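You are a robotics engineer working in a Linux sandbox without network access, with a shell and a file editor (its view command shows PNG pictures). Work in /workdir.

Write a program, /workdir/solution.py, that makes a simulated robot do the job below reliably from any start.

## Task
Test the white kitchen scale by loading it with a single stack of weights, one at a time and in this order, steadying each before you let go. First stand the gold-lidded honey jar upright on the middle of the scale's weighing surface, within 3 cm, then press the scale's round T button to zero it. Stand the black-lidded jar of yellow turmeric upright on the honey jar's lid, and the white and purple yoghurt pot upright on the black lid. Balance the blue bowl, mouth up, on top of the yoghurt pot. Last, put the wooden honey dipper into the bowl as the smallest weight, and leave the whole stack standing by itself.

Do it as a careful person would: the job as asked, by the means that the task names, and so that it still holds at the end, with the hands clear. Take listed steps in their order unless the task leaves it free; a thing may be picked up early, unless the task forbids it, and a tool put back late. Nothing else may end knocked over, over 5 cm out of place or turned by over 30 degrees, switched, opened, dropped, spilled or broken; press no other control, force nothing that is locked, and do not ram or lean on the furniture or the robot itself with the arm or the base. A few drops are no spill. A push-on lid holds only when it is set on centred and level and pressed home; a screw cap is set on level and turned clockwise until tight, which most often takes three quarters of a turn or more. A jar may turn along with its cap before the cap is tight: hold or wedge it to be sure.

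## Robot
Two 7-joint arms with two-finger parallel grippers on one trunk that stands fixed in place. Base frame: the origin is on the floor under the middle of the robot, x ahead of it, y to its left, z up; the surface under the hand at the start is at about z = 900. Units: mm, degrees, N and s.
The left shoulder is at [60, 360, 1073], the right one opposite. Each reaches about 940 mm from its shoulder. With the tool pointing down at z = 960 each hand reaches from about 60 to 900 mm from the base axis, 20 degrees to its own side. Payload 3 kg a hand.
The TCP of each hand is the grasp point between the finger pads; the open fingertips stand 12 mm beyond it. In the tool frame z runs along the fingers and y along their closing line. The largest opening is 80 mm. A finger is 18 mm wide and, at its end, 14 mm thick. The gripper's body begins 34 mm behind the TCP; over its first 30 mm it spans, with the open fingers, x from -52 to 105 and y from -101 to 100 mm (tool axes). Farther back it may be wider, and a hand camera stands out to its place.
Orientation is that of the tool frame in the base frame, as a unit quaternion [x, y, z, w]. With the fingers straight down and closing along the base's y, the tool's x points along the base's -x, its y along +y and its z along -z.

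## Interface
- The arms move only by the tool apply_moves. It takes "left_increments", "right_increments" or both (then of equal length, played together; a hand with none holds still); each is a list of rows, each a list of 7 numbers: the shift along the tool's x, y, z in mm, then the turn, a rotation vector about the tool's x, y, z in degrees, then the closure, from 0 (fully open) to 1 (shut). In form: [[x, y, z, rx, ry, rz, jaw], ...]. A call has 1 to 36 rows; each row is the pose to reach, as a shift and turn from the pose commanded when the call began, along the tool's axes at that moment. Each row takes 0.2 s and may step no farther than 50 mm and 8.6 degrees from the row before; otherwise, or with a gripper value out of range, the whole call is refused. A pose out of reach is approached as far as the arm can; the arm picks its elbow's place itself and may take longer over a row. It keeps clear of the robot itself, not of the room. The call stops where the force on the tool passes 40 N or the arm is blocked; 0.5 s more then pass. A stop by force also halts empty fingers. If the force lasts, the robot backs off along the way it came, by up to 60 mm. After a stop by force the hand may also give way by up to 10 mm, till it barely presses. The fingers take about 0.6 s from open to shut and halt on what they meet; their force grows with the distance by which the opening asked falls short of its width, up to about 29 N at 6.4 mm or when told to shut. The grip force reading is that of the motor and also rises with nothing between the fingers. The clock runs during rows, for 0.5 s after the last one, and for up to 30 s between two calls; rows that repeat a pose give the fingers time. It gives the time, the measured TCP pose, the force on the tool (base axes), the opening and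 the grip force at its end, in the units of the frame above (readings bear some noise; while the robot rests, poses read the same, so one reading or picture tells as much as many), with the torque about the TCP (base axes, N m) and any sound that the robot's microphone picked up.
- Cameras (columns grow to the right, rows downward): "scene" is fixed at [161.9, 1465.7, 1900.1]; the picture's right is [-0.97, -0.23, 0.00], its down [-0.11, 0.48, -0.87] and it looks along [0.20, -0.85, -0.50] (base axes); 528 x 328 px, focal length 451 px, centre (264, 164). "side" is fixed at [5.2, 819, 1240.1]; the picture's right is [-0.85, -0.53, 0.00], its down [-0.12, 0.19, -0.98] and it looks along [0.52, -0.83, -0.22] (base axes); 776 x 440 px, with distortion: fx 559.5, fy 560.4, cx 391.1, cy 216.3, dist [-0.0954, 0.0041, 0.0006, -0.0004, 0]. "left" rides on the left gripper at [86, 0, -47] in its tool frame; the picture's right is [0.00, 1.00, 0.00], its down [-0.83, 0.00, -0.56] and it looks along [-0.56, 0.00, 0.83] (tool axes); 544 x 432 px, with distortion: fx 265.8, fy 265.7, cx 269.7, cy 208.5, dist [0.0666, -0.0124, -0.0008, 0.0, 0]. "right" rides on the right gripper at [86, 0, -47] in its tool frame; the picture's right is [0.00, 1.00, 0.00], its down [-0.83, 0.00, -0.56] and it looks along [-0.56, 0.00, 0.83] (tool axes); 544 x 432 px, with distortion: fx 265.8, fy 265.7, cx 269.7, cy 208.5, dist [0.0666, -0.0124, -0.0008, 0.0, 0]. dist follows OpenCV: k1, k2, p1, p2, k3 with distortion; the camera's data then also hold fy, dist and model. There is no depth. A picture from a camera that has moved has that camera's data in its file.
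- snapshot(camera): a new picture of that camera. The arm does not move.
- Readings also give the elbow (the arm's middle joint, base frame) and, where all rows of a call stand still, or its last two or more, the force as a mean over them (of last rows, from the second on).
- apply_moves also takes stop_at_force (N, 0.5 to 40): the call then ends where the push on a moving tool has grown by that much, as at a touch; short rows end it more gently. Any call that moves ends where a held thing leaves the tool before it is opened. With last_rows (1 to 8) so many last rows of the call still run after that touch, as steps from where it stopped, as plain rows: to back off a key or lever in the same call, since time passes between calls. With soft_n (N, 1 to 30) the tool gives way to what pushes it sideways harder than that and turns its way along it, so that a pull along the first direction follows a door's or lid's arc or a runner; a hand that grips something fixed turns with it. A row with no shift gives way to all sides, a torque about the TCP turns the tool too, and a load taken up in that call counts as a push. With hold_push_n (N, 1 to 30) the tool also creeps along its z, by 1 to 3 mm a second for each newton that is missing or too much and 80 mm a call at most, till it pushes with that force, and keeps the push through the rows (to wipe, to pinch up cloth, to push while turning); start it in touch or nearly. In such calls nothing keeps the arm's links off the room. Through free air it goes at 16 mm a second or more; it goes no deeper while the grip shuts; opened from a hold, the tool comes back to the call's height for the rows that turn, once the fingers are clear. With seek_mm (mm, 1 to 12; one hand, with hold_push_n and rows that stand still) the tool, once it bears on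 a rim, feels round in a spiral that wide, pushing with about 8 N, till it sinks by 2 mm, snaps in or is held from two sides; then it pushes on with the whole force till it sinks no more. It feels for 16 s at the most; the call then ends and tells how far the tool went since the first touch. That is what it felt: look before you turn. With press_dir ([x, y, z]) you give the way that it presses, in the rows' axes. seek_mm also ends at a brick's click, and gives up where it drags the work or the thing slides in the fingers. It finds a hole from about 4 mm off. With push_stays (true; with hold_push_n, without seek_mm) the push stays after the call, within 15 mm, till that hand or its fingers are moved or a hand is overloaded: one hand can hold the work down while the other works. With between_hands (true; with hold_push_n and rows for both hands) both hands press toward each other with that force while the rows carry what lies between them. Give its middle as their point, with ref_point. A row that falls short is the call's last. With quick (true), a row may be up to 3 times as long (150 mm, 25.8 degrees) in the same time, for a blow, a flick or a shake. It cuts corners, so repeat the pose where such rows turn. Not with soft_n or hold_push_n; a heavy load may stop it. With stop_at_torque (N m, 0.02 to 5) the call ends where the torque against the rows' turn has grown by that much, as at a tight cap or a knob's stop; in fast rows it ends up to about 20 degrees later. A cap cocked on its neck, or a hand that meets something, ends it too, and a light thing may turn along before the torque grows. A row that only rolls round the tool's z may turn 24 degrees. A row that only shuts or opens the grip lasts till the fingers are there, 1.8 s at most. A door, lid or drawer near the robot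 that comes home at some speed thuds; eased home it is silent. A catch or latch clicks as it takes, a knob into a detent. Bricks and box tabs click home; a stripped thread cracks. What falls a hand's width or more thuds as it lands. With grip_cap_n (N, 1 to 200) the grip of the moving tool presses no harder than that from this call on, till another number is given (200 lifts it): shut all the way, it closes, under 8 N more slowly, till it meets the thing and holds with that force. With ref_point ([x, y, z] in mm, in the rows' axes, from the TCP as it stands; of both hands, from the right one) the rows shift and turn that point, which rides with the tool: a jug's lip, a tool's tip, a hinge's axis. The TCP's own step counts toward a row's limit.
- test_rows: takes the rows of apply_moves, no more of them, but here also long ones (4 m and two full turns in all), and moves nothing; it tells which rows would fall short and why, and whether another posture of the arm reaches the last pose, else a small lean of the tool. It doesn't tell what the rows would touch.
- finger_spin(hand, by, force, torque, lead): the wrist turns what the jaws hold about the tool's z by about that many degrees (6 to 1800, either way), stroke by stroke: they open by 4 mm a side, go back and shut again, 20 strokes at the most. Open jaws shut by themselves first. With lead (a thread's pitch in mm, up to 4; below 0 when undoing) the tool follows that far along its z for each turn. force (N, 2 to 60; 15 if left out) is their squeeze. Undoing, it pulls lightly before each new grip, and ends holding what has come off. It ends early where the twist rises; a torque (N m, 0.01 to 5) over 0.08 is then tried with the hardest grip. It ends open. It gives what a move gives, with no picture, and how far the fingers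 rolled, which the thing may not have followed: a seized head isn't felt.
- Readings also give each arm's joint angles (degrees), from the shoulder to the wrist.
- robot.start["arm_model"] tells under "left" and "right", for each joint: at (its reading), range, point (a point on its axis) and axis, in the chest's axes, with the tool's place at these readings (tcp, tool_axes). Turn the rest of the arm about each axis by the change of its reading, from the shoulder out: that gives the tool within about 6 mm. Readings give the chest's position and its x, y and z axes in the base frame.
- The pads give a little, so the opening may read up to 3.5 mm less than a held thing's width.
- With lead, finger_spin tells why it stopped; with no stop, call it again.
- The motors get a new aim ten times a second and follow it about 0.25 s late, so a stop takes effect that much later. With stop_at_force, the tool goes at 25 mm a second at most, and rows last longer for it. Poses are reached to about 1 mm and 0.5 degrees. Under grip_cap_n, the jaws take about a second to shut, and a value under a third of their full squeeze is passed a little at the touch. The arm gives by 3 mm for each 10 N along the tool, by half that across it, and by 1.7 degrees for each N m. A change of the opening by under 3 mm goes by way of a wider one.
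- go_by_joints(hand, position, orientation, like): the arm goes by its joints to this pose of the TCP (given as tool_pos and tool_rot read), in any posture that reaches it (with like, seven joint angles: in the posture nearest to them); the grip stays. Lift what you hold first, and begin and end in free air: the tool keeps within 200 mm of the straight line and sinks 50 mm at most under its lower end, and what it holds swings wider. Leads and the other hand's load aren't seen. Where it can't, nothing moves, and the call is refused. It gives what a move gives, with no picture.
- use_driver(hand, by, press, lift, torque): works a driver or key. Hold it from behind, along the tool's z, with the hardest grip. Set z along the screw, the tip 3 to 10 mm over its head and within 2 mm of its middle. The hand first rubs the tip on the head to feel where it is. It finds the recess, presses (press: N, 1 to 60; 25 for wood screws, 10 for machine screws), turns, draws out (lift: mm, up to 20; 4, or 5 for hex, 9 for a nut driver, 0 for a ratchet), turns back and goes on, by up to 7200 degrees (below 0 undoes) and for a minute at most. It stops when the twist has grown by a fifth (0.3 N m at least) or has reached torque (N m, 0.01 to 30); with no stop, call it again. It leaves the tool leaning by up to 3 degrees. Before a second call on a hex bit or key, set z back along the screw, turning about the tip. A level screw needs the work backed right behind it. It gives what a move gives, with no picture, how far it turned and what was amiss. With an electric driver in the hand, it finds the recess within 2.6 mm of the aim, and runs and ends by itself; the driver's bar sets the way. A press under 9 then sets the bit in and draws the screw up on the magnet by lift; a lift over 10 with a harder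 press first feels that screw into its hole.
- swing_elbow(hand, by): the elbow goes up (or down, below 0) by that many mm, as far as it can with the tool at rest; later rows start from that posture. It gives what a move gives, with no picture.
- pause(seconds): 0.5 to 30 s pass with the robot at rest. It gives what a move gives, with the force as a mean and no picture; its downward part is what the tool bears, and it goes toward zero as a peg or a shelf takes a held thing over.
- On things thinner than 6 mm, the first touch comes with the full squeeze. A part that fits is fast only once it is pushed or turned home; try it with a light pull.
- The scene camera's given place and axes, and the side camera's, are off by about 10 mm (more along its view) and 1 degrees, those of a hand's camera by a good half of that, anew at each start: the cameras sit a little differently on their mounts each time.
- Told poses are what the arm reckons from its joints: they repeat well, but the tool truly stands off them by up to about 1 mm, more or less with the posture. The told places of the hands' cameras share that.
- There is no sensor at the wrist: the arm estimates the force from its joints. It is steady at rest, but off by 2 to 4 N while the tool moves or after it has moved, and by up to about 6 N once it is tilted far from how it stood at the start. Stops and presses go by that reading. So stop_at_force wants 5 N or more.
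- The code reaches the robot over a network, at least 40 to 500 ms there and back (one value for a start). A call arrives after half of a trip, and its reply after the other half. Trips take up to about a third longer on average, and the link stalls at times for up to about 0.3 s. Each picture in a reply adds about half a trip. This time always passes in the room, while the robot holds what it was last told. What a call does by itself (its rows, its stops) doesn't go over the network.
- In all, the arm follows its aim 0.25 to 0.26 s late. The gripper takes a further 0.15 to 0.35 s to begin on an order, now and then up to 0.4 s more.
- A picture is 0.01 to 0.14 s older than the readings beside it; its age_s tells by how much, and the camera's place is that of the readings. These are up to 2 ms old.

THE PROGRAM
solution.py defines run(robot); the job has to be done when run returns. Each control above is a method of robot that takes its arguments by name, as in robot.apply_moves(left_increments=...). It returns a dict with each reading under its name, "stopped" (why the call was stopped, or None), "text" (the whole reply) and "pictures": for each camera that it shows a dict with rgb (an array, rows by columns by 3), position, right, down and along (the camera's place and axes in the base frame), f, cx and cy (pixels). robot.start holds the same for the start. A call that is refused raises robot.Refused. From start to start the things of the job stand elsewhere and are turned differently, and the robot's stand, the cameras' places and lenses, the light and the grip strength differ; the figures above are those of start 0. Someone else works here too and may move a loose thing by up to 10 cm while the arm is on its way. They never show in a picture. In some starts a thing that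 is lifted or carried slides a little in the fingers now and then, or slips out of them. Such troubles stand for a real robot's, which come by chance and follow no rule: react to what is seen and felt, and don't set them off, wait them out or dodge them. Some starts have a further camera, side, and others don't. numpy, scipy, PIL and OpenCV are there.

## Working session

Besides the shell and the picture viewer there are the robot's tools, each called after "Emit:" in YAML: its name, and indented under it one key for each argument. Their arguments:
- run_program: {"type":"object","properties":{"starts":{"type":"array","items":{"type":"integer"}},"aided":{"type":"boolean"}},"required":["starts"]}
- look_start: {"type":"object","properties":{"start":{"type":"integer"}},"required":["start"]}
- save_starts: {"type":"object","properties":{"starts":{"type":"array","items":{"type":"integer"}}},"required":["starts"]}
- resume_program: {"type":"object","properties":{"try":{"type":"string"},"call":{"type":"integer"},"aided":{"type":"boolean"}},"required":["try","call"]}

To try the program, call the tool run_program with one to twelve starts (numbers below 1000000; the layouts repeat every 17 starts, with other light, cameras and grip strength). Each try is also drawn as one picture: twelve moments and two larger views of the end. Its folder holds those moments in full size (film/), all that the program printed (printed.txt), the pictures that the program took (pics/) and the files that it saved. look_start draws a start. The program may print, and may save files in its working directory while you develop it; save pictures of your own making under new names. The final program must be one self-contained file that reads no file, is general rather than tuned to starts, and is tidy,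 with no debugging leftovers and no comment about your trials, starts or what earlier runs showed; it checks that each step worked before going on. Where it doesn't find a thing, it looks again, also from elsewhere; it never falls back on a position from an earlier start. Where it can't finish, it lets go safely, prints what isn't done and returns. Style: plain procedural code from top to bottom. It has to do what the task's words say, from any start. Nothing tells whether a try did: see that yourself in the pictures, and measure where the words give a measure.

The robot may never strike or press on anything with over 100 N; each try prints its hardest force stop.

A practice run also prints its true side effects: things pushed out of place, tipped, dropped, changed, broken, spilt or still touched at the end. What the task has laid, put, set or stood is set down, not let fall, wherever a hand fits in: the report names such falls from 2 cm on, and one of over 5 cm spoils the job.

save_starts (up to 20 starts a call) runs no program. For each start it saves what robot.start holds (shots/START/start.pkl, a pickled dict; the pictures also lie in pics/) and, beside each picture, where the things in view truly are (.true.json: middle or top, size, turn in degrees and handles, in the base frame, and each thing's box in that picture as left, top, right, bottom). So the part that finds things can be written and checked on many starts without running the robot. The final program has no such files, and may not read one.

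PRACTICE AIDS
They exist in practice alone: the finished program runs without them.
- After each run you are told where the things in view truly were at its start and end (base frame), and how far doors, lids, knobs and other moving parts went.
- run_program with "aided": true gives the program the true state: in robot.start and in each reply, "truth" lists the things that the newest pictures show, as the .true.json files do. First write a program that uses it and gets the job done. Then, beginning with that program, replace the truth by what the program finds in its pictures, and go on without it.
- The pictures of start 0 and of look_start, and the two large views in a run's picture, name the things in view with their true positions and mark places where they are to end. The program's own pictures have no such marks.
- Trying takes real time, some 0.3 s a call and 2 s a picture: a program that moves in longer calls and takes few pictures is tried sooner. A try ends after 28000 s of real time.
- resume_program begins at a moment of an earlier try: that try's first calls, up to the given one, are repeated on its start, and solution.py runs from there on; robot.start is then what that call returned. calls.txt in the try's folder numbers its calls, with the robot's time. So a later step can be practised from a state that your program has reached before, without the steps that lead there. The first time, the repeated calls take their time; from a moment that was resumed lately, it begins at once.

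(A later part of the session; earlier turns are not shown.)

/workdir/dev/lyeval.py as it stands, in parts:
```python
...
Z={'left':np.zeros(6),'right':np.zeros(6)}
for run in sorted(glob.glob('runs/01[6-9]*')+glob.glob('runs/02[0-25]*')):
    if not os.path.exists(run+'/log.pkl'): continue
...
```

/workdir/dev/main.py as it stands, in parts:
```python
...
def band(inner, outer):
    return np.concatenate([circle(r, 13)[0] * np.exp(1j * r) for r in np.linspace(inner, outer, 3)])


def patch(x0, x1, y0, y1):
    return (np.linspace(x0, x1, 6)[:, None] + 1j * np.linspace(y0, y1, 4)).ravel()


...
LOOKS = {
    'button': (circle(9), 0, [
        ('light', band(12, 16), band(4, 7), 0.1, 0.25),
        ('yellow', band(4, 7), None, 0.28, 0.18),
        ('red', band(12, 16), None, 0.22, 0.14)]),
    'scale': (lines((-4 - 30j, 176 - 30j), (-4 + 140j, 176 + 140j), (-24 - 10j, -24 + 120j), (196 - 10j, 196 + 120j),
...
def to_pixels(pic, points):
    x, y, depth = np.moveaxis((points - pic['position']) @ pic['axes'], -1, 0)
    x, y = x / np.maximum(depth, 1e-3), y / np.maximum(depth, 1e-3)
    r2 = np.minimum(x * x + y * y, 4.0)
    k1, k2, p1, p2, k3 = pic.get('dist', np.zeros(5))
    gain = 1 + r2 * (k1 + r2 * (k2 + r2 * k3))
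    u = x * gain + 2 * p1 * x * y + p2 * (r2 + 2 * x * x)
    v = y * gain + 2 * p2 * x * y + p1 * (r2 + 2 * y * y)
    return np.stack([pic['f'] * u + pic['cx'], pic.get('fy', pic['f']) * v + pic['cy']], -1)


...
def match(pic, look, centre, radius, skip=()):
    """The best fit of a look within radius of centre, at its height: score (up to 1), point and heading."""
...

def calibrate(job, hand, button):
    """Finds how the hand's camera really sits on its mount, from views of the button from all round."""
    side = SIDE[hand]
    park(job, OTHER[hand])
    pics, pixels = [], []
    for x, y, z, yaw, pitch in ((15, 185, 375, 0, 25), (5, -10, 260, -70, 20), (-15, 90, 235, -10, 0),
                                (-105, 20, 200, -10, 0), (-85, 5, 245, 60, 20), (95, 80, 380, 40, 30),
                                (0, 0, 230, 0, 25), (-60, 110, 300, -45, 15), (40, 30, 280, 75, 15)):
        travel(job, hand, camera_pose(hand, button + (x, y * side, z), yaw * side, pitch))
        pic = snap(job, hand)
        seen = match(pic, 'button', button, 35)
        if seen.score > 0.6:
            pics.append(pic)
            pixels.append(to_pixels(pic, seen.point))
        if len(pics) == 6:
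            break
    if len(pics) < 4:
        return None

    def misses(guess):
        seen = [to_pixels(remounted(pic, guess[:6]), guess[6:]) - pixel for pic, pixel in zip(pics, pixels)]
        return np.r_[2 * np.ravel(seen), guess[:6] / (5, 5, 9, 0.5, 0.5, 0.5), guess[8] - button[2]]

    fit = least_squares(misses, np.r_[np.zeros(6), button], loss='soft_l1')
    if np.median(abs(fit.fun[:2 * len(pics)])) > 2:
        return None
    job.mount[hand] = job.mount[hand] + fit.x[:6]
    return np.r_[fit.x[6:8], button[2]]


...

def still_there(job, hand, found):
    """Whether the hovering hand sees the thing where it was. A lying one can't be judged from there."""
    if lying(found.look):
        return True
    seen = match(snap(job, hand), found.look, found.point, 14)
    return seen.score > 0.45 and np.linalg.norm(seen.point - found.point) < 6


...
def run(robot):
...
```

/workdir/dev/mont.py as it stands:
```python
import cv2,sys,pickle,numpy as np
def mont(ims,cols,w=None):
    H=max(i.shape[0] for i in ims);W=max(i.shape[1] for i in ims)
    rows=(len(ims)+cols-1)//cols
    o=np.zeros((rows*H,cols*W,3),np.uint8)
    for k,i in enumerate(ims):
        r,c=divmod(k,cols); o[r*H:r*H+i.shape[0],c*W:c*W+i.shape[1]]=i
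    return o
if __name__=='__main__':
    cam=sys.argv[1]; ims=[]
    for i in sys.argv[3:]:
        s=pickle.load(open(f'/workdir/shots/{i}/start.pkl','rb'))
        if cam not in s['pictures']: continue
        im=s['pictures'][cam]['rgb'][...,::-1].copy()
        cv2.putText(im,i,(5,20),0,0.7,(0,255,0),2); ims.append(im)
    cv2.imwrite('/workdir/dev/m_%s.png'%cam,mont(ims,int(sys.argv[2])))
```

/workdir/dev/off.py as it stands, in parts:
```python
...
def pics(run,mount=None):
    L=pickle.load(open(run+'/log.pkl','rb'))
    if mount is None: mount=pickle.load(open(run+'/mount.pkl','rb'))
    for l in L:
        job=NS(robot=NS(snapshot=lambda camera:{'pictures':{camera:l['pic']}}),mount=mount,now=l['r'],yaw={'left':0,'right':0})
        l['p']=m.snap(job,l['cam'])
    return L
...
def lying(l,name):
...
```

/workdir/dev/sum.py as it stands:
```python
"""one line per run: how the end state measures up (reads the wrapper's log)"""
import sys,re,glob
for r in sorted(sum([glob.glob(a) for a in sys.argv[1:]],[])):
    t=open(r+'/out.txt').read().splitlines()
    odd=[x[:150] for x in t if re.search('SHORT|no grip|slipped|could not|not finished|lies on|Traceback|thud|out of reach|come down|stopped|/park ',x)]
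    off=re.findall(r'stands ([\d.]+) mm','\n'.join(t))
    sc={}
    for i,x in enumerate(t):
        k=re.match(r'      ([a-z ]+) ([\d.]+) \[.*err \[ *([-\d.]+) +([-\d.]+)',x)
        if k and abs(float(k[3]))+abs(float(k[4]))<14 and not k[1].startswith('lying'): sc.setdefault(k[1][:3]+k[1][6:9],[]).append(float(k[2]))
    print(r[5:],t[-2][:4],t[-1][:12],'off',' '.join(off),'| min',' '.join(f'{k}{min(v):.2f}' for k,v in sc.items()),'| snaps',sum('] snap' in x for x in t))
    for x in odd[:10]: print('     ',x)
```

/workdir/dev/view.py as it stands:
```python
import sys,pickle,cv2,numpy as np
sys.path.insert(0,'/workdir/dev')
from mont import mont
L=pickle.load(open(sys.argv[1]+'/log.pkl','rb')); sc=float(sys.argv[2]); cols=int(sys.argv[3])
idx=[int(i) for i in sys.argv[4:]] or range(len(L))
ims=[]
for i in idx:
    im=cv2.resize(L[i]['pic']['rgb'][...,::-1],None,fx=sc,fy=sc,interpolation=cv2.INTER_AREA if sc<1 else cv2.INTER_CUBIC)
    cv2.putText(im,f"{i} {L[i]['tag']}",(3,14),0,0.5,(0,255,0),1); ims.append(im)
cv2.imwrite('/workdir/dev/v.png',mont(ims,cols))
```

Emit:
run_program:
  starts: [141,146,147,148,149,150]
  aided: true

```text
start 141: the program ran to its end; ended at 504 s after 271 calls; force stops 0; side effects: none; picture: runs/026_start141/film.png
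truly, at the start (base frame, mm): honey jar middle [410.0, -222.0, 948.0], turned -114.0 degrees; kitchen scale pan top [538.0, 0.0, 918.0], turned -90.0 degrees; kitchen scale tare button middle [434.0, -55.0, 919.0], slid to -0.0 (shut 0.0, open 2.0); turmeric jar middle [471.0, 378.0, 943.0], turned 134.0 degrees; lid middle [410.0, -222.0, 992.0], turned -114.0 degrees; yoghurt pot middle [329.0, 402.0, 934.0], turned 9.0 degrees; black jar lid middle [471.0, 378.0, 982.0], turned 134.0 degrees; cereal bowl middle [600.0, -233.0, 934.0], turned -90.0 degrees; honey dipper middle [877.0, -148.0, 908.0], turned -132.0 degrees; kitchen scale middle [520.0, 0.0, 909.0], turned -90.0 degrees; cooktop plus key middle [628.0, 426.0, 958.0], slid to -0.0 (shut 0.0, open 2.0); cooktop minus key middle [628.0, 477.0, 958.0], slid to -0.0 (shut 0.0, open 2.0); wooden spoon middle [730.0, 315.0, 908.0], turned 2.0 degrees
truly, at the end (base frame, mm): honey jar middle [538.0, 0.0, 966.0], turned -113.0 degrees; kitchen scale pan top [538.0, 0.0, 918.0], turned -90.0 degrees; kitchen scale tare button middle [434.0, -55.0, 919.0], slid to -0.0 (shut 0.0, open 2.0); turmeric jar middle [539.0, 0.0, 1060.0], turned 134.0 degrees; lid middle [538.0, 0.0, 1010.0], turned -113.0 degrees; yoghurt pot middle [539.0, -2.0, 1141.0], turned 7.0 degrees; black jar lid middle [539.0, 0.0, 1099.0], turned 134.0 degrees; cereal bowl middle [536.0, 1.0, 1208.0], turned -90.0 degrees; honey dipper middle [537.0, 0.0, 1204.0], turned -143.0 degrees; cooktop plus key middle [628.0, 426.0, 958.0], slid to -0.0 (shut 0.0, open 2.0); cooktop minus key middle [628.0, 477.0, 958.0], slid to -0.0 (shut 0.0, open 2.0)
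truly, parts that move: kitchen scale tare button slides from 0 (shut) to 2 (open) mm: -0 at the start, -0 to 1.7 on the way, -0 at the end; cooktop plus key slides from 0 (shut) to 2 (open) mm: -0 at the start, -0 to -0 on the way, -0 at the end; cooktop minus key slides from 0 (shut) to 2 (open) mm: -0 at the start, -0 to -0 on the way, -0 at the end; top drawer unit drawer slides from 0 (shut) to 475 (open) mm: 0 at the start, 0 to 0 on the way, 0 at the end; second drawer unit drawer slides from 0 (shut) to 475 (open) mm: 0 at the start, 0 to 0 on the way, 0 at the end; cooktop power key slides from 0 (shut) to 2 (open) mm: -0 at the start, -0 to -0 on the way, -0 at the end; pan cupboard drawer slides from 0 (shut) to 475 (open) mm: 0 at the start, 0 to 0 on the way, 0 at the end; tea cupboard drawer slides from 0 (shut) to 475 (open) mm: 0 at the start, 0 to 0 on the way, 0 at the end

start 146: the program ran to its end; ended at 465 s after 295 calls; force stops 0; side effects: yoghurt tipped; picture: runs/026_start146/film.png
truly, at the start (base frame, mm): honey jar middle [308.0, -227.0, 948.0], turned -142.0 degrees; kitchen scale pan top [488.0, 50.0, 918.0], turned -90.0 degrees; turmeric jar middle [563.0, 286.0, 943.0], turned 92.0 degrees; lid middle [308.0, -227.0, 992.0], turned -142.0 degrees; yoghurt pot middle [362.0, 303.0, 934.0], turned 35.0 degrees; black jar lid middle [563.0, 286.0, 982.0], turned 92.0 degrees; cereal bowl middle [550.0, -183.0, 934.0], turned -90.0 degrees; honey dipper middle [827.0, -98.0, 908.0], turned -132.0 degrees; cooktop plus key middle [578.0, 476.0, 958.0], slid to -0.0 (shut 0.0, open 2.0); wooden spoon middle [680.0, 365.0, 908.0], turned 2.0 degrees; cooktop minus key middle [578.0, 527.0, 958.0], slid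 to -0.0 (shut 0.0, open 2.0); steel saucepan middle [730.0, 657.0, 1020.0], turned 106.0 degrees; dried flower middle [744.0, 154.0, 921.0], turned -90.0 degrees; induction cooktop middle [715.0, 570.0, 929.0], turned -90.0 degrees; dried flower middle [794.0, 175.0, 922.0], turned -90.0 degrees; tea strainer middle [565.0, -450.0, 924.0], turned 82.0 degrees
truly, at the end (base frame, mm): honey jar middle [489.0, 51.0, 966.0], turned -141.0 degrees; kitchen scale pan top [488.0, 50.0, 918.0], turned -90.0 degrees; kitchen scale tare button middle [384.0, -5.0, 919.0], slid to -0.0 (shut 0.0, open 2.0); turmeric jar middle [489.0, 51.0, 1060.0], turned 84.0 degrees; lid middle [489.0, 51.0, 1010.0], turned -141.0 degrees; yoghurt pot middle [349.0, 355.0, 929.0], turned 20.0 degrees; black jar lid middle [489.0, 51.0, 1099.0], turned 84.0 degrees; cereal bowl middle [550.0, -183.0, 934.0], turned -90.0 degrees; honey dipper middle [827.0, -98.0, 908.0], turned -132.0 degrees; cooktop plus key middle [578.0, 476.0, 958.0], slid to -0.0 (shut 0.0, open 2.0); cooktop minus key middle [578.0, 527.0, 958.0], slid to -0.0 (shut 0.0, open 2.0); tea strainer middle [565.0, -450.0, 924.0], turned 82.0 degrees; teaspoon middle [350.0, -600.0, 907.0], turned -90.0 degrees
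truly, parts that move: cooktop plus key slides from 0 (shut) to 2 (open) mm: -0 at the start, -0 to -0 on the way, -0 at the end; cooktop minus key slides from 0 (shut) to 2 (open) mm: -0 at the start, -0 to -0 on the way, -0 at the end; kitchen scale tare button slides from 0 (shut) to 2 (open) mm: -0 at the start, -0 to 1.5 on the way, -0 at the end; top drawer unit drawer slides from 0 (shut) to 475 (open) mm: 0 at the start, 0 to 0 on the way, 0 at the end; cooktop power key slides from 0 (shut) to 2 (open) mm: -0 at the start, -0 to -0 on the way, -0 at the end; second drawer unit drawer slides from 0 (shut) to 475 (open) mm: 0 at the start, 0 to 0 on the way, 0 at the end; tea cupboard drawer slides from 0 (shut) to 475 (open) mm: 0 at the start, 0 to 0 on the way, 0 at the end

start 147: the program ran to its end; ended at 648 s after 302 calls; force stops 0; side effects: none; picture: runs/026_start147/film.png
truly, at the start (base frame, mm): honey jar middle [387.0, -97.0, 948.0], turned -105.0 degrees; kitchen scale pan top [488.0, 50.0, 918.0], turned -90.0 degrees; kitchen scale tare button middle [384.0, -5.0, 919.0], slid to -0.0 (shut 0.0, open 2.0); turmeric jar middle [517.0, 274.0, 943.0], turned -58.0 degrees; lid middle [387.0, -97.0, 992.0], turned -105.0 degrees; yoghurt pot middle [383.0, 271.0, 934.0], turned -21.0 degrees; black jar lid middle [517.0, 274.0, 982.0], turned -58.0 degrees; cereal bowl middle [550.0, -183.0, 934.0], turned -90.0 degrees; honey dipper middle [827.0, -98.0, 908.0], turned -132.0 degrees; cooktop plus key middle [578.0, 476.0, 958.0], slid to -0.0 (shut 0.0, open 2.0); cooktop minus key middle [578.0, 527.0, 958.0], slid to -0.0 (shut 0.0, open 2.0); kitchen scale middle [470.0, 50.0, 909.0], turned -90.0 degrees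; wooden spoon middle [680.0, 365.0, 908.0], turned 2.0 degrees
truly, at the end (base frame, mm): honey jar middle [489.0, 49.0, 966.0], turned -66.0 degrees; kitchen scale pan top [488.0, 50.0, 918.0], turned -90.0 degrees; kitchen scale tare button middle [384.0, -5.0, 919.0], slid to -0.0 (shut 0.0, open 2.0); turmeric jar middle [488.0, 49.0, 1060.0], turned -60.0 degrees; lid middle [489.0, 49.0, 1010.0], turned -66.0 degrees; yoghurt pot middle [487.0, 49.0, 1141.0], turned -39.0 degrees; black jar lid middle [488.0, 49.0, 1099.0], turned -60.0 degrees; cereal bowl middle [493.0, 53.0, 1208.0], turned -87.0 degrees; honey dipper middle [498.0, 58.0, 1205.0], turned -135.0 degrees; tea strainer middle [565.0, -450.0, 924.0], turned 82.0 degrees; teaspoon middle [350.0, -600.0, 907.0], turned -90.0 degrees
truly, parts that move: kitchen scale tare button slides from 0 (shut) to 2 (open) mm: -0 at the start, -0 to 1.6 on the way, -0 at the end; cooktop plus key slides from 0 (shut) to 2 (open) mm: -0 at the start, -0 to -0 on the way, -0 at the end; cooktop minus key slides from 0 (shut) to 2 (open) mm: -0 at the start, -0 to -0 on the way, -0 at the end; top drawer unit drawer slides from 0 (shut) to 475 (open) mm: 0 at the start, 0 to 0 on the way, 0 at the end; second drawer unit drawer slides from 0 (shut) to 475 (open) mm: 0 at the start, 0 to 0 on the way, 0 at the end; tea cupboard drawer slides from 0 (shut) to 475 (open) mm: 0 at the start, 0 to 0 on the way, 0 at the end

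start 148: the program ran to its end; ended at 604 s after 320 calls; force stops 0; side effects: none; picture: runs/026_start148/film.png
truly, at the start (base frame, mm): honey jar middle [396.0, -98.0, 948.0], turned -141.0 degrees; kitchen scale pan top [538.0, 50.0, 918.0], turned -90.0 degrees; kitchen scale tare button middle [434.0, -5.0, 919.0], slid to -0.0 (shut 0.0, open 2.0); turmeric jar middle [565.0, 236.0, 943.0], turned -23.0 degrees; lid middle [396.0, -98.0, 992.0], turned -141.0 degrees; yoghurt pot middle [345.0, 73.0, 934.0], turned 66.0 degrees; black jar lid middle [565.0, 236.0, 982.0], turned -23.0 degrees; cereal bowl middle [600.0, -183.0, 934.0], turned -90.0 degrees; honey dipper middle [877.0, -98.0, 908.0], turned -132.0 degrees; cooktop plus key middle [628.0, 476.0, 958.0], slid to -0.0 (shut 0.0, open 2.0); wooden spoon middle [730.0, 365.0, 908.0], turned 2.0 degrees; dried flower middle [794.0, 154.0, 921.0], turned -90.0 degrees; kitchen scale middle [520.0, 50.0, 909.0], turned -90.0 degrees; cooktop minus key middle [628.0, 527.0, 958.0], slid to -0.0 (shut 0.0, open 2.0); glass mug middle [840.0, 38.0, 969.0], turned -90.0 degrees; dried flower middle [844.0, 175.0, 922.0], turned -90.0 degrees
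truly, at the end (base frame, mm): honey jar middle [538.0, 50.0, 966.0], turned -150.0 degrees; kitchen scale pan top [538.0, 50.0, 918.0], turned -90.0 degrees; kitchen scale tare button middle [434.0, -5.0, 919.0], slid to -0.0 (shut 0.0, open 2.0); turmeric jar middle [538.0, 50.0, 1060.0], turned -25.0 degrees; lid middle [538.0, 50.0, 1010.0], turned -150.0 degrees; yoghurt pot middle [540.0, 50.0, 1141.0], turned 62.0 degrees; black jar lid middle [538.0, 50.0, 1099.0], turned -25.0 degrees; cereal bowl middle [538.0, 50.0, 1208.0], turned -88.0 degrees; honey dipper middle [543.0, 53.0, 1205.0], turned -141.0 degrees; cooktop plus key middle [628.0, 476.0, 958.0], slid to -0.0 (shut 0.0, open 2.0); teaspoon middle [400.0, -600.0, 907.0], turned -90.0 degrees
truly, parts that move: kitchen scale tare button slides from 0 (shut) to 2 (open) mm: -0 at the start, -0 to 1.6 on the way, -0 at the end; cooktop plus key slides from 0 (shut) to 2 (open) mm: -0 at the start, -0 to -0 on the way, -0 at the end; cooktop minus key slides from 0 (shut) to 2 (open) mm: -0 at the start, -0 to -0 on the way, -0 at the end; top drawer unit drawer slides from 0 (shut) to 475 (open) mm: 0 at the start, 0 to 0 on the way, 0 at the end; second drawer unit drawer slides from 0 (shut) to 475 (open) mm: 0 at the start, 0 to 0 on the way, 0 at the end; tea cupboard drawer slides from 0 (shut) to 475 (open) mm: 0 at the start, 0 to 0 on the way, 0 at the end

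start 149: the program ran to its end; ended at 357 s after 186 calls; force stops 0; side effects: turmeric jar tipped; spare honey tipped; yoghurt tipped; picture: runs/026_start149/film.png
truly, at the start (base frame, mm): honey jar middle [449.0, -395.0, 948.0], turned -8.0 degrees; kitchen scale pan top [588.0, -50.0, 918.0], turned -90.0 degrees; kitchen scale tare button middle [484.0, -105.0, 919.0], slid to -0.0 (shut 0.0, open 2.0); turmeric jar middle [545.0, 262.0, 943.0], turned -104.0 degrees; lid middle [449.0, -395.0, 992.0], turned -8.0 degrees; yoghurt pot middle [585.0, 95.0, 934.0], turned 154.0 degrees; black jar lid middle [545.0, 262.0, 982.0], turned -105.0 degrees; cereal bowl middle [650.0, -283.0, 934.0], turned -90.0 degrees; honey dipper middle [927.0, -198.0, 908.0], turned -132.0 degrees; cooktop plus key middle [678.0, 376.0, 958.0], slid to -0.0 (shut 0.0, open 2.0); kitchen scale middle [570.0, -50.0, 909.0], turned -90.0 degrees; cooktop minus key middle [678.0, 427.0, 958.0], slid to -0.0 (shut 0.0, open 2.0); tea strainer middle [665.0, -550.0, 924.0], turned 82.0 degrees; wooden spoon middle [780.0, 265.0, 908.0], turned 2.0 degrees
truly, at the end (base frame, mm): honey jar middle [421.0, -387.0, 935.0], turned 64.0 degrees; kitchen scale pan top [588.0, -50.0, 918.0], turned -90.0 degrees; kitchen scale tare button middle [484.0, -105.0, 919.0], slid to -0.0 (shut 0.0, open 2.0); turmeric jar middle [539.0, 236.0, 932.0], turned -155.0 degrees; lid middle [380.0, -368.0, 935.0], turned 64.0 degrees; yoghurt pot middle [593.0, 124.0, 930.0], turned 133.0 degrees; black jar lid middle [529.0, 198.0, 932.0], turned -155.0 degrees; cereal bowl middle [650.0, -283.0, 934.0], turned -90.0 degrees; honey dipper middle [927.0, -198.0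, 908.0], turned -132.0 degrees
truly, parts that move: kitchen scale tare button slides from 0 (shut) to 2 (open) mm: -0 at the start, -0 to -0 on the way, -0 at the end; cooktop plus key slides from 0 (shut) to 2 (open) mm: -0 at the start, -0 to -0 on the way, -0 at the end; cooktop minus key slides from 0 (shut) to 2 (open) mm: -0 at the start, -0 to -0 on the way, -0 at the end; cooktop power key slides from 0 (shut) to 2 (open) mm: -0 at the start, -0 to -0 on the way, -0 at the end; top drawer unit drawer slides from 0 (shut) to 475 (open) mm: 0 at the start, 0 to 0 on the way, 0 at the end; pan cupboard drawer slides from 0 (shut) to 475 (open) mm: 0 at the start, 0 to 0 on the way, 0 at the end

start 150: the program ran to its end; ended at 546 s after 319 calls; force stops 0; side effects: none; picture: runs/026_start150/film.png
truly, at the start (base frame, mm): honey jar middle [350.0, -103.0, 948.0], turned 18.0 degrees; kitchen scale pan top [488.0, 50.0, 918.0], turned -90.0 degrees; kitchen scale tare button middle [384.0, -5.0, 919.0], slid to -0.0 (shut 0.0, open 2.0); turmeric jar middle [572.0, 224.0, 943.0], turned -15.0 degrees; lid middle [350.0, -103.0, 992.0], turned 18.0 degrees; yoghurt pot middle [431.0, 425.0, 934.0], turned 162.0 degrees; black jar lid middle [572.0, 224.0, 982.0], turned -16.0 degrees; cereal bowl middle [550.0, -183.0, 934.0], turned -90.0 degrees; honey dipper middle [827.0, -98.0, 908.0], turned -132.0 degrees; cooktop plus key middle [578.0, 476.0, 958.0], slid to -0.0 (shut 0.0, open 2.0); kitchen scale middle [470.0, 50.0, 909.0], turned -90.0 degrees; cooktop minus key middle [578.0, 527.0, 958.0], slid to -0.0 (shut 0.0, open 2.0); wooden spoon middle [680.0, 365.0, 908.0], turned 2.0 degrees; dried flower middle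 [744.0, 154.0, 921.0], turned -90.0 degrees
truly, at the end (base frame, mm): honey jar middle [488.0, 50.0, 966.0], turned 33.0 degrees; kitchen scale pan top [488.0, 50.0, 918.0], turned -90.0 degrees; kitchen scale tare button middle [384.0, -5.0, 919.0], slid to -0.0 (shut 0.0, open 2.0); turmeric jar middle [489.0, 52.0, 1060.0], turned -14.0 degrees; lid middle [488.0, 50.0, 1010.0], turned 33.0 degrees; yoghurt pot middle [487.0, 52.0, 1141.0], turned 156.0 degrees; black jar lid middle [489.0, 52.0, 1099.0], turned -14.0 degrees; cereal bowl middle [490.0, 52.0, 1208.0], turned -88.0 degrees; honey dipper middle [490.0, 52.0, 1205.0], turned -136.0 degrees; cooktop minus key middle [578.0, 527.0, 958.0], slid to -0.0 (shut 0.0, open 2.0); tea strainer middle [565.0, -450.0, 924.0], turned 82.0 degrees; teaspoon middle [350.0, -600.0, 907.0], turned -90.0 degrees
truly, parts that move: kitchen scale tare button slides from 0 (shut) to 2 (open) mm: -0 at the start, -0 to 1.6 on the way, -0 at the end; cooktop plus key slides from 0 (shut) to 2 (open) mm: -0 at the start, -0 to -0 on the way, -0 at the end; cooktop minus key slides from 0 (shut) to 2 (open) mm: -0 at the start, -0 to -0 on the way, -0 at the end; cooktop power key slides from 0 (shut) to 2 (open) mm: -0 at the start, -0 to -0 on the way, -0 at the end; top drawer unit drawer slides from 0 (shut) to 475 (open) mm: 0 at the start, 0 to 0 on the way, 0 at the end; second drawer unit drawer slides from 0 (shut) to 475 (open) mm: 0 at the start, 0 to 0 on the way, 0 at the end
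```

```bash
cd /workdir; python3 dev/sum.py 'runs/026_start146' 'runs/026_start149'; echo; sed -n '/turmeric jar stands/,$p' runs/026_start146/out.txt | grep -v "^      yoghurt pot 0.[0-4]" | sed 's/measure\/look_at\/snap at/m/; s/look_at\/snap at/l/' | cut -c1-150 | head -34; echo; sed -n '/KNOCKED/,$p' runs/026_start149/out.txt | grep -v "^      honey jar 0.[0-4]" | sed 's/measure\/look_at\/snap at/m/; s/look_at\/snap at/l/' | cut -c1-200 | head -30
```

```text
026_start146 not  clock 464.6  off 1.8 0.7 | min but0.90 honjar0.00 turic 0.40 yogt p0.31 | snaps 65
      [88] glide left [354.5 334.6 965.4] w 0.0 F [1.1, 0.0, 0.1] stopped in row 10 (left hand): the held thing left the tool; the commanded pose is now the
      the honey jar lies on its side; standing it up
      the turmeric jar lies on its side; standing it up
      not finished: the yoghurt pot was not found; still to be placed: yoghurt pot, bowl, dipper
026_start149 not  clock 357.0  off  | min but0.91 honjar0.00 turic 0.98 yogt p0.97 | snaps 45
      [20] SHORT left [ 511.8 -183.7 1106.4  -70.    20.     0. ] -> [ 494.2 -161.6 1106.6  -69.8   20.3    0.2]
      [63] SHORT right [ 350. -400. 1290.    0.   20.    0.] -> [ 394.3 -381.2 1106.2  129.2   58.8   -0.5]
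      [64] measure/look_at/choose/park right [ 350.4 -399.6 1290.1] w 79.8 F [1.1, 1.0, 0.3]  
      the honey jar lies on its side; standing it up
      the lying honey jar is out of reach
      not finished: the honey jar was not found; still to be placed: honey jar, turmeric jar, yoghurt pot, bowl, dipper

the turmeric jar stands 0.7 mm off centre
[197] snap #34 left search/m [ 415.2  329.6 1083.2]
      lying yoghurt pot 0.66 [343.  382.7 934. ] 105 err [-6.  27.7] tilt 82
[200] snap #35 left search/m [ 408.1  385.2 1083.7]
      lying yoghurt pot 0.30 [342.1 382.1 934. ] 107 err [-6.9 27.1] tilt 82
[203] snap #36 left search/m [ 370.8  407.4 1092.3]
      lying yoghurt pot 0.33 [338.1 376.6 934. ] 116 err [-10.9  21.6] tilt 82
[206] snap #37 left locate/search/l [ 416.4  330.5 1156.4]
      lying yoghurt pot 0.47 [342.7 380.7 934. ] 107 err [-6.3 25.7] tilt 82
[209] snap #38 left locate/search/l [ 494.8  273.2 1246.1]
      lying yoghurt pot 0.64 [341.2 385.  934. ] 108 err [-7.8 30. ] tilt 82
[213] snap #39 left search/m [ 405.6  387.8 1083.7]
      lying yoghurt pot 0.37 [341.1 382.6 934. ] 109 err [-7.9 27.6] tilt 82
[216] snap #40 left search/m [ 368.5  410.  1092. ]
      lying yoghurt pot 0.28 [340.9 376.9 934. ] 111 err [-8.1 21.9] tilt 82
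      lying yoghurt pot 0.39 [757.5  89.2 934. ] -92 err [ 408.5 -265.8] tilt 82
[219] snap #41 left locate/search/l [ 670.   279.4 1248.7]
      lying yoghurt pot 0.33 [790.5  90.7 934. ] 72 err [ 441.5 -264.3] tilt 82
[223] snap #42 left locate/search/l [ 465.1  241.2 1106. ]
      lying yoghurt pot 0.58 [360.7 326.4 934. ] -70 err [ 11.7 -28.6] tilt 82
[227] snap #43 left search/m [ 424.7  323.  1084.3]
      lying yoghurt pot 0.64 [342.  383.4 934. ] 107 err [-7.  28.4] tilt 82
[230] snap #44 left search/m [ 406.4  385.4 1083.7]
      lying yoghurt pot 0.31 [341.5 381.4 934. ] 108 err [-7.5 26.4] tilt 82
[233] snap #45 left search/m [ 370.3  408.8 1092. ]
      lying yoghurt pot 0.34 [340.2 377.  934. ] 111 err [-8.8 22. ] tilt 82
      lying yoghurt pot 0.48 [336.2 391.  934. ] 111 err [-12.8  36. ] tilt 82
[236] snap #46 left locate/search/l [ 663.9  241.8 1105.2]
      lying yoghurt pot 0.17 [738.1 380.1 934. ] -89 err [389.1  25.1] tilt 82
[240] snap #47 right locate/search/l [ 459.2   25.6 1156.6]
      lying yoghurt pot 0.61 [537.5  30.9 934. ] 98 err [ 188.5 -324.1] tilt 82
[244] snap #48 right search/m [ 598.1   53.3 1102.5]
      lying yoghurt pot 0.25 [511.3  87.6 952. ] -169 err [ 162.3 -267.4] tilt 82
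[247] snap #49 right search/m [ 572.3   18.1 1109.3]

KNOCKED
[103] snap #23 right search/m [ 468.6 -376.4 1115.5]
      lying honey jar 0.88 [ 378.8 -368.7  935. ] 155 err [-1.2 -0.7] tilt 90
[106] snap #24 right search/m [ 444.5 -369.4 1115.2]
      lying honey jar 0.86 [ 381.1 -369.4  935. ] 155 err [ 1.1 -1.4] tilt 90
the honey jar lies on its side; standing it up
[107] test x1 add_to_stack/stand_up/choose/in_reach:  row 6, 7, 8, 9, 10, 11 (row 6: joint 4 at its end (1 is at the shoulder); short by 14.0 mm and 19.0 d
[116] test x10 add_to_stack/stand_up/choose/in_reach:  row 7, 8, 9 (row 7: the arm would meet the robot's body; short by 15.0 mm and 0.0 degrees; another po
the lying honey jar is out of reach
[125] snap #25 right search/m [ 445.5 -370.7 1116.2]
      lying honey jar 0.00 [ 376.5 -369.   935. ] 3 err [-3.5 -1. ] tilt 90
[128] snap #26 right search/m [ 408.7 -393.9 1123.7]
      lying honey jar 0.00 [ 377.  -368.9  935. ] -2 err [-3.  -0.9] tilt 90
[131] snap #27 right locate/search/l [ 445.7 -370.3 1156.5]
      lying honey jar 0.00 [ 377.  -367.5  935. ] -1 err [-3.   0.5] tilt 90
[134] snap #28 right locate/search/l [ 495.2 -272.9 1246.3]
      lying honey jar 0.00 [ 426.8 -280.4  935. ] 3 err [46.8 87.6] tilt 90
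[137] snap #29 right locate/search/l [ 668.8 -280.9 1249.6]
      lying honey jar 0.21 [876.3  -6.5 935. ] -46 err [496.3 361.5] tilt 90
[140] snap #30 right locate/search/l [ 464.3 -239.9 1106.7]
      lying honey jar 0.00 [ 398.5 -254.1  935. ] 5 err [ 18.5 113.9] tilt 90
[143] snap #31 right locate/search/l [ 663.5 -242.9 1106.6]
      lying honey jar 0.00 [ 604.5 -249.5  935. ] -1 err [224.5 118.5] tilt 90
[147] snap #32 left locate/search/l [ 459.3  -25.8 1107.6]
      lying honey jar 0.00 [399.2  -1.  935. ] 0 err [ 19.2 367. ] tilt 90
[150] snap #33 left locate/search/l [ 494.7  273.6 1245.5]
      lying honey jar 0.31 [543.5 267.6 935. ] -98 err [163.5 635.6] tilt 90
[153] snap #34 left locate/search/l [ 619.3   -3.8 1112.1]
      lying honey jar 0.07 [835.8 -20.6 935. ] -92 err [455.8 347.4] tilt 90
[156] snap #35 left locate/search/l [ 670.6  281.4 1247.7]
```

```bash
cd /workdir; python3 dev/view.py runs/026_start146 0.9 3 34 35 36 38 42 47; python3 dev/lyeval.py 'yoghurt pot' 2>&1 | head -0; sed -i "s/02\[0-25\]/02[0-256]/" dev/lyeval.py; python3 dev/lyeval.py 'yoghurt pot' | tail -12
```

```text
025_start140 2 min [0.68 0.6  0.11 0.01] med [0.71 0.6  0.13 0.03]
025_start141 1 min [0.8  0.73 0.09 0.02] med [0.8  0.73 0.09 0.02]
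025_start142 6 min [0.62 0.07 0.12 0.05] med [0.74 0.31 0.13 0.07]
025_start144 2 min [0.82 0.47 0.18 0.09] med [0.85 0.47 0.21 0.11]
025_start145 2 min [0.85 0.66 0.11 0.02] med [0.86 0.7  0.11 0.02]
026_start141 2 min [0.88 0.73 0.18 0.09] med [0.89 0.76 0.2  0.1 ]
026_start146 11 min [0.58 0.05 0.15 0.12] med [0.82 0.12 0.29 0.3 ]
026_start147 1 min [0.86 0.49 0.21 0.12] med [0.86 0.49 0.21 0.12]
026_start148 4 min [0.6  0.14 0.1  0.04] med [0.73 0.32 0.23 0.18]
026_start149 8 min [0.62 0.33 0.04 0.  ] med [0.76 0.43 0.1  0.04]
026_start150 2 min [0.84 0.4  0.22 0.16] med [0.86 0.41 0.26 0.19]
[('white', 0.15, 0.35), ('purple', 0.06, 0.13), ('purple', 0.01, 0.045)]
```

View /workdir/dev/v.png

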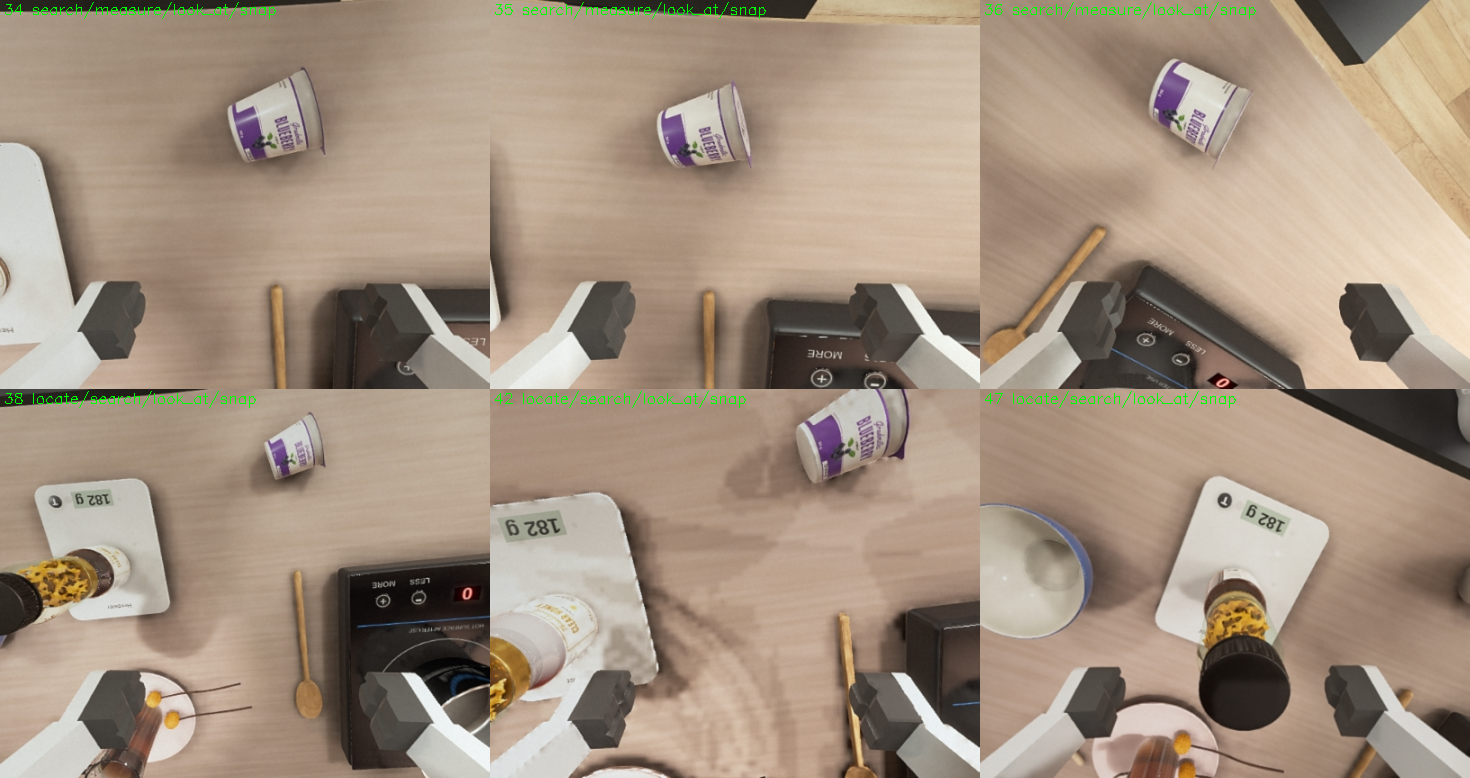

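```bash
cd /workdir; python3 dev/lyeval.py 'yoghurt pot' "[('purple',band(2,14),band(72,80),0,1),('yellow',band(72,80),band(2,14),0,1),('red',band(72,80),band(2,14),0,1),('purple',patch(-50,-10,-20,20),patch(12,20,-14,14),0,1),('purple',patch(-64,-44,-18,18),patch(-1,5,-20,20),0,1),('purple',patch(-64,-44,-18,18),patch(12,20,-14,14),0,1)]" | sed 's/_start/ /'
```

```text
016 118 5 min [0.84 0.48 0.13 0.04 0.09 0.1  0.08 0.11 0.06 0.16] med [0.9  0.49 0.18 0.08 0.09 0.1  0.09 0.11 0.08 0.19]
016 120 6 min [0.72 1.24 0.07 0.04 0.09 0.09 0.12 0.12 0.14 0.17] med [0.84 1.56 0.25 0.16 0.1  0.1  0.14 0.15 0.2  0.3 ]
016 123 6 min [0.73 0.56 0.1  0.02 0.09 0.12 0.09 0.09 0.03 0.11] med [0.91 0.59 0.18 0.07 0.1  0.13 0.11 0.13 0.08 0.19]
017 104 5 min [ 0.73 -0.01  0.17  0.06  0.05  0.05 -0.02  0.12  0.12  0.2 ] med [0.87 0.58 0.23 0.12 0.11 0.13 0.08 0.16 0.14 0.25]
017 120 5 min [0.82 1.17 0.08 0.05 0.08 0.08 0.11 0.12 0.15 0.18] med [0.85 1.57 0.3  0.21 0.1  0.1  0.12 0.13 0.24 0.32]
017 130 6 min [ 0.63  0.81  0.05 -0.02  0.11  0.12  0.12  0.05 -0.01  0.06] med [0.84 1.09 0.14 0.04 0.12 0.13 0.13 0.1  0.05 0.14]
017 139 5 min [0.64 0.42 0.11 0.04 0.09 0.09 0.04 0.09 0.04 0.12] med [0.84 0.45 0.21 0.11 0.1  0.1  0.07 0.12 0.09 0.19]
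018 120 5 min [0.58 0.06 0.12 0.07 0.06 0.06 0.05 0.06 0.15 0.15] med [0.82 1.27 0.19 0.11 0.1  0.1  0.13 0.16 0.19 0.29]
019 120 6 min [ 0.54  0.09  0.09  0.02  0.02  0.02  0.05  0.07 -0.05  0.08] med [0.81 1.56 0.16 0.1  0.09 0.09 0.12 0.15 0.16 0.23]
020 120 5 min [0.6  0.07 0.09 0.05 0.06 0.06 0.05 0.07 0.15 0.15] med [0.85 1.55 0.17 0.14 0.09 0.09 0.12 0.15 0.17 0.25]
021 120 6 min [ 0.58 -0.63  0.    0.03 -0.01 -0.01 -0.03 -0.03  0.03  0.  ] med [ 0.61 -0.44  0.02  0.04  0.    0.   -0.01 -0.01  0.04  0.01]
025 140 2 min [0.68 0.6  0.11 0.01 0.09 0.1  0.07 0.16 0.09 0.19] med [0.71 0.6  0.13 0.03 0.1  0.1  0.07 0.17 0.1  0.2 ]
025 141 1 min [0.8  0.73 0.09 0.02 0.13 0.13 0.12 0.07 0.02 0.09] med [0.8  0.73 0.09 0.02 0.13 0.13 0.12 0.07 0.02 0.09]
025 142 6 min [ 0.62  0.07  0.12  0.05  0.05  0.05 -0.01  0.1   0.09  0.15] med [0.74 0.31 0.13 0.07 0.06 0.06 0.06 0.12 0.1  0.17]
025 144 2 min [0.82 0.47 0.18 0.09 0.1  0.1  0.05 0.19 0.16 0.25] med [0.85 0.47 0.21 0.11 0.1  0.11 0.06 0.19 0.18 0.27]
025 145 2 min [0.85 0.66 0.11 0.02 0.12 0.15 0.13 0.09 0.02 0.1 ] med [0.86 0.7  0.11 0.02 0.12 0.15 0.13 0.1  0.03 0.11]
026 141 2 min [0.88 0.73 0.18 0.09 0.11 0.11 0.1  0.12 0.1  0.19] med [0.89 0.76 0.2  0.1  0.12 0.12 0.11 0.12 0.1  0.2 ]
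026 146 11 min [0.58 0.05 0.15 0.12 0.06 0.06 0.01 0.11 0.1  0.13] med [0.82 0.12 0.29 0.3  0.06 0.06 0.05 0.14 0.29 0.3 ]
026 147 1 min [0.86 0.49 0.21 0.12 0.1  0.1  0.09 0.11 0.11 0.19] med [0.86 0.49 0.21 0.12 0.1  0.1  0.09 0.11 0.11 0.19]
026 148 4 min [0.6  0.14 0.1  0.04 0.05 0.05 0.04 0.08 0.07 0.13] med [0.73 0.32 0.23 0.18 0.07 0.07 0.05 0.09 0.19 0.25]
026 149 8 min [0.62 0.33 0.04 0.   0.09 0.09 0.03 0.02 0.02 0.05] med [0.76 0.43 0.1  0.04 0.1  0.1  0.11 0.09 0.05 0.11]
026 150 2 min [0.84 0.4  0.22 0.16 0.09 0.09 0.08 0.16 0.24 0.31] med [0.86 0.41 0.26 0.19 0.09 0.09 0.08 0.16 0.25 0.32]
[('white', 0.15, 0.35), ('purple', 0.06, 0.13), ('purple', 0.01, 0.045)]
```

```bash
cd /workdir; cat > dev/fpeval2.py <<'E'
import sys,glob,os,pickle; sys.path.insert(0,'/workdir/dev')
from off import *
from multiprocessing import Pool
name='yoghurt pot'; look='lying '+name
o,st,t=m.LOOKS[look]; F=m.patch(-64,-44,-18,18); first=('purple',m.band(2,14),m.band(72,80),0.02,0.05)
m.LOOKS['A']=(o,st,t)
m.LOOKS['B']=(o,st,[first]+t[1:])
m.LOOKS['C']=(o,st,[first,('purple',F,m.patch(12,20,-14,14),0.06,0.11),('purple',F,m.patch(-1,5,-20,20),0.0,0.035)])
Z={'left':np.zeros(6),'right':np.zeros(6)}
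def one(run):
    cv2.setNumThreads(1)
    L=pics(run,None if os.path.exists(run+'/mount.pkl') else Z); fp={k:(0,) for k in 'ABC'}; tp={k:[] for k in 'ABC'}; hd={k:[] for k in 'ABC'}
    for i,l in enumerate(L):
        if 'calibrate' in l['tag'] or 'still_there' in l['tag'] or 'survey' in l['tag']: continue
        p=l['p']; pos=p['position']; c=np.array([pos[0]+30,pos[1],934.]); y=lying(l,name)
        if not y and i%2: continue
        for k in 'ABC':
            f=m.match(p,k,c,min(130,0.6*(pos[2]-935)))
            if y and np.linalg.norm(c[:2]-y[0][:2])<75: tp[k].append(f.score); hd[k].append(round(f.heading))
            elif f.score>fp[k][0] and not(y and np.linalg.norm(f.point[:2]-y[0][:2])<50):
                near=min([t for t in l['truth'] if 'centre' in t] or [{'name':'-','centre':[0,0]}],key=lambda t:np.linalg.norm(np.array(t['centre'][:2])-f.point[:2]))['name']
                fp[k]=(round(float(f.score),2),i,near[:9])
    return run[5:].replace('_start',' '),*[f'{k}{v}' for k,v in fp.items()],'|',*[f'{k} {min(v):.2f}/{np.median(v):.2f}' for k,v in tp.items() if v],hd['C'][:6]
runs=[r for r in sorted(glob.glob('runs/01[67]*')+glob.glob('runs/02[56]*')) if os.path.exists(r+'/log.pkl')]
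for r in Pool(2).imap(one,runs): print(*r,flush=True)
E
timeout 570 python3 dev/fpeval2.py
```

```text
016 118 A(0.53, 0, 'yoghurt p') B(0.53, 0, 'yoghurt p') C(0.55, 0, 'yoghurt p') | A 0.85/0.90 B 0.85/0.90 C 0.85/0.90 [15, 15, 14, 15]
016 120 A(0.49, 0, 'yoghurt p') B(0.56, 0, 'yoghurt p') C(0.54, 0, 'yoghurt p') | A 0.81/0.82 B 0.81/0.82 C 0.81/0.82 [-51, -51, -51, -51]
016 123 A(0.53, 0, 'yoghurt p') B(0.58, 0, 'yoghurt p') C(0.61, 0, 'yoghurt p') | A 0.88/0.90 B 0.88/0.90 C 0.88/0.90 [-32, -33, -33, -33]
017 104 A(0.54, 0, 'yoghurt p') B(0.54, 0, 'yoghurt p') C(0.54, 0, 'yoghurt p') | A 0.81/0.83 B 0.81/0.83 C 0.81/0.83 [-104, -104, -103, -104]
017 120 A(0.48, 0, 'yoghurt p') B(0.56, 0, 'yoghurt p') C(0.54, 0, 'yoghurt p') | A 0.79/0.81 B 0.79/0.81 C 0.79/0.81 [-52, -52, -52, -52]
017 130 A(0.56, 0, 'yoghurt p') B(0.56, 0, 'yoghurt p') C(0.57, 0, 'yoghurt p') | A 0.77/0.80 B 0.77/0.80 C 0.78/0.80 [-133, -133, -133, -133]
017 139 A(0.57, 0, 'yoghurt p') B(0.57, 0, 'yoghurt p') C(0.58, 0, 'yoghurt p') | A 0.81/0.82 B 0.81/0.82 C 0.81/0.82 [-116, -116, -116, -115]
025 140 A(0.48, 28, 'top drawe') B(0.5, 20, 'cooktop p') C(0.49, 28, 'top drawe') | A 0.71/0.74 B 0.73/0.75 C 0.74/0.76 [-110, -109]
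025 141 A(0.29, 32, 'top drawe') B(0.26, 23, 'honey jar') C(0.38, 25, 'honey jar') | []
025 142 A(0.4, 27, 'honey jar') B(0.42, 20, 'yoghurt p') C(0.46, 20, 'yoghurt p') | A 0.29/0.65 B 0.66/0.79 C 0.71/0.79 [-144, -144, -144, -144, -144]
025 143 A(0.52, 28, 'top drawe') B(0.58, 34, 'yoghurt p') C(0.58, 34, 'yoghurt p') | []
025 144 A(0.32, 27, 'top drawe') B(0.3, 28, 'top drawe') C(0.41, 28, 'top drawe') | A 0.80/0.83 B 0.80/0.83 C 0.80/0.83 [-112, -112]
025 145 A(0.37, 27, 'honey jar') B(0.42, 28, 'top drawe') C(0.49, 28, 'top drawe') | A 0.77/0.81 B 0.77/0.81 C 0.77/0.81 [-103, -101]
026 141 A(0.51, 34, 'yoghurt p') B(0.51, 34, 'yoghurt p') C(0.51, 34, 'yoghurt p') | A 0.85/0.86 B 0.85/0.86 C 0.85/0.86 [-93, -93]
026 146 A(0.62, 47, 'top drawe') B(0.51, 57, 'lid') C(0.51, 57, 'lid') | A 0.26/0.47 B 0.77/0.80 C 0.77/0.80 [105, 106, 105, 105, 106, 105]
026 147 A(0.47, 28, 'top drawe') B(0.34, 33, 'honey jar') C(0.41, 33, 'honey jar') | A 0.86/0.86 B 0.86/0.86 C 0.86/0.86 [-130]
026 148 A(0.47, 18, 'yoghurt p') B(0.48, 18, 'yoghurt p') C(0.66, 23, 'honey jar') | A 0.78/0.84 B 0.78/0.84 C 0.80/0.85 [67, 66]
026 149 A(0.49, 22, 'yoghurt p') B(0.55, 22, 'yoghurt p') C(0.53, 22, 'yoghurt p') | []
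026 150 A(0.57, 27, 'honey jar') B(0.57, 27, 'honey jar') C(0.57, 27, 'honey jar') | A 0.81/0.83 B 0.81/0.83 C 0.81/0.83 [-138, -138]
```

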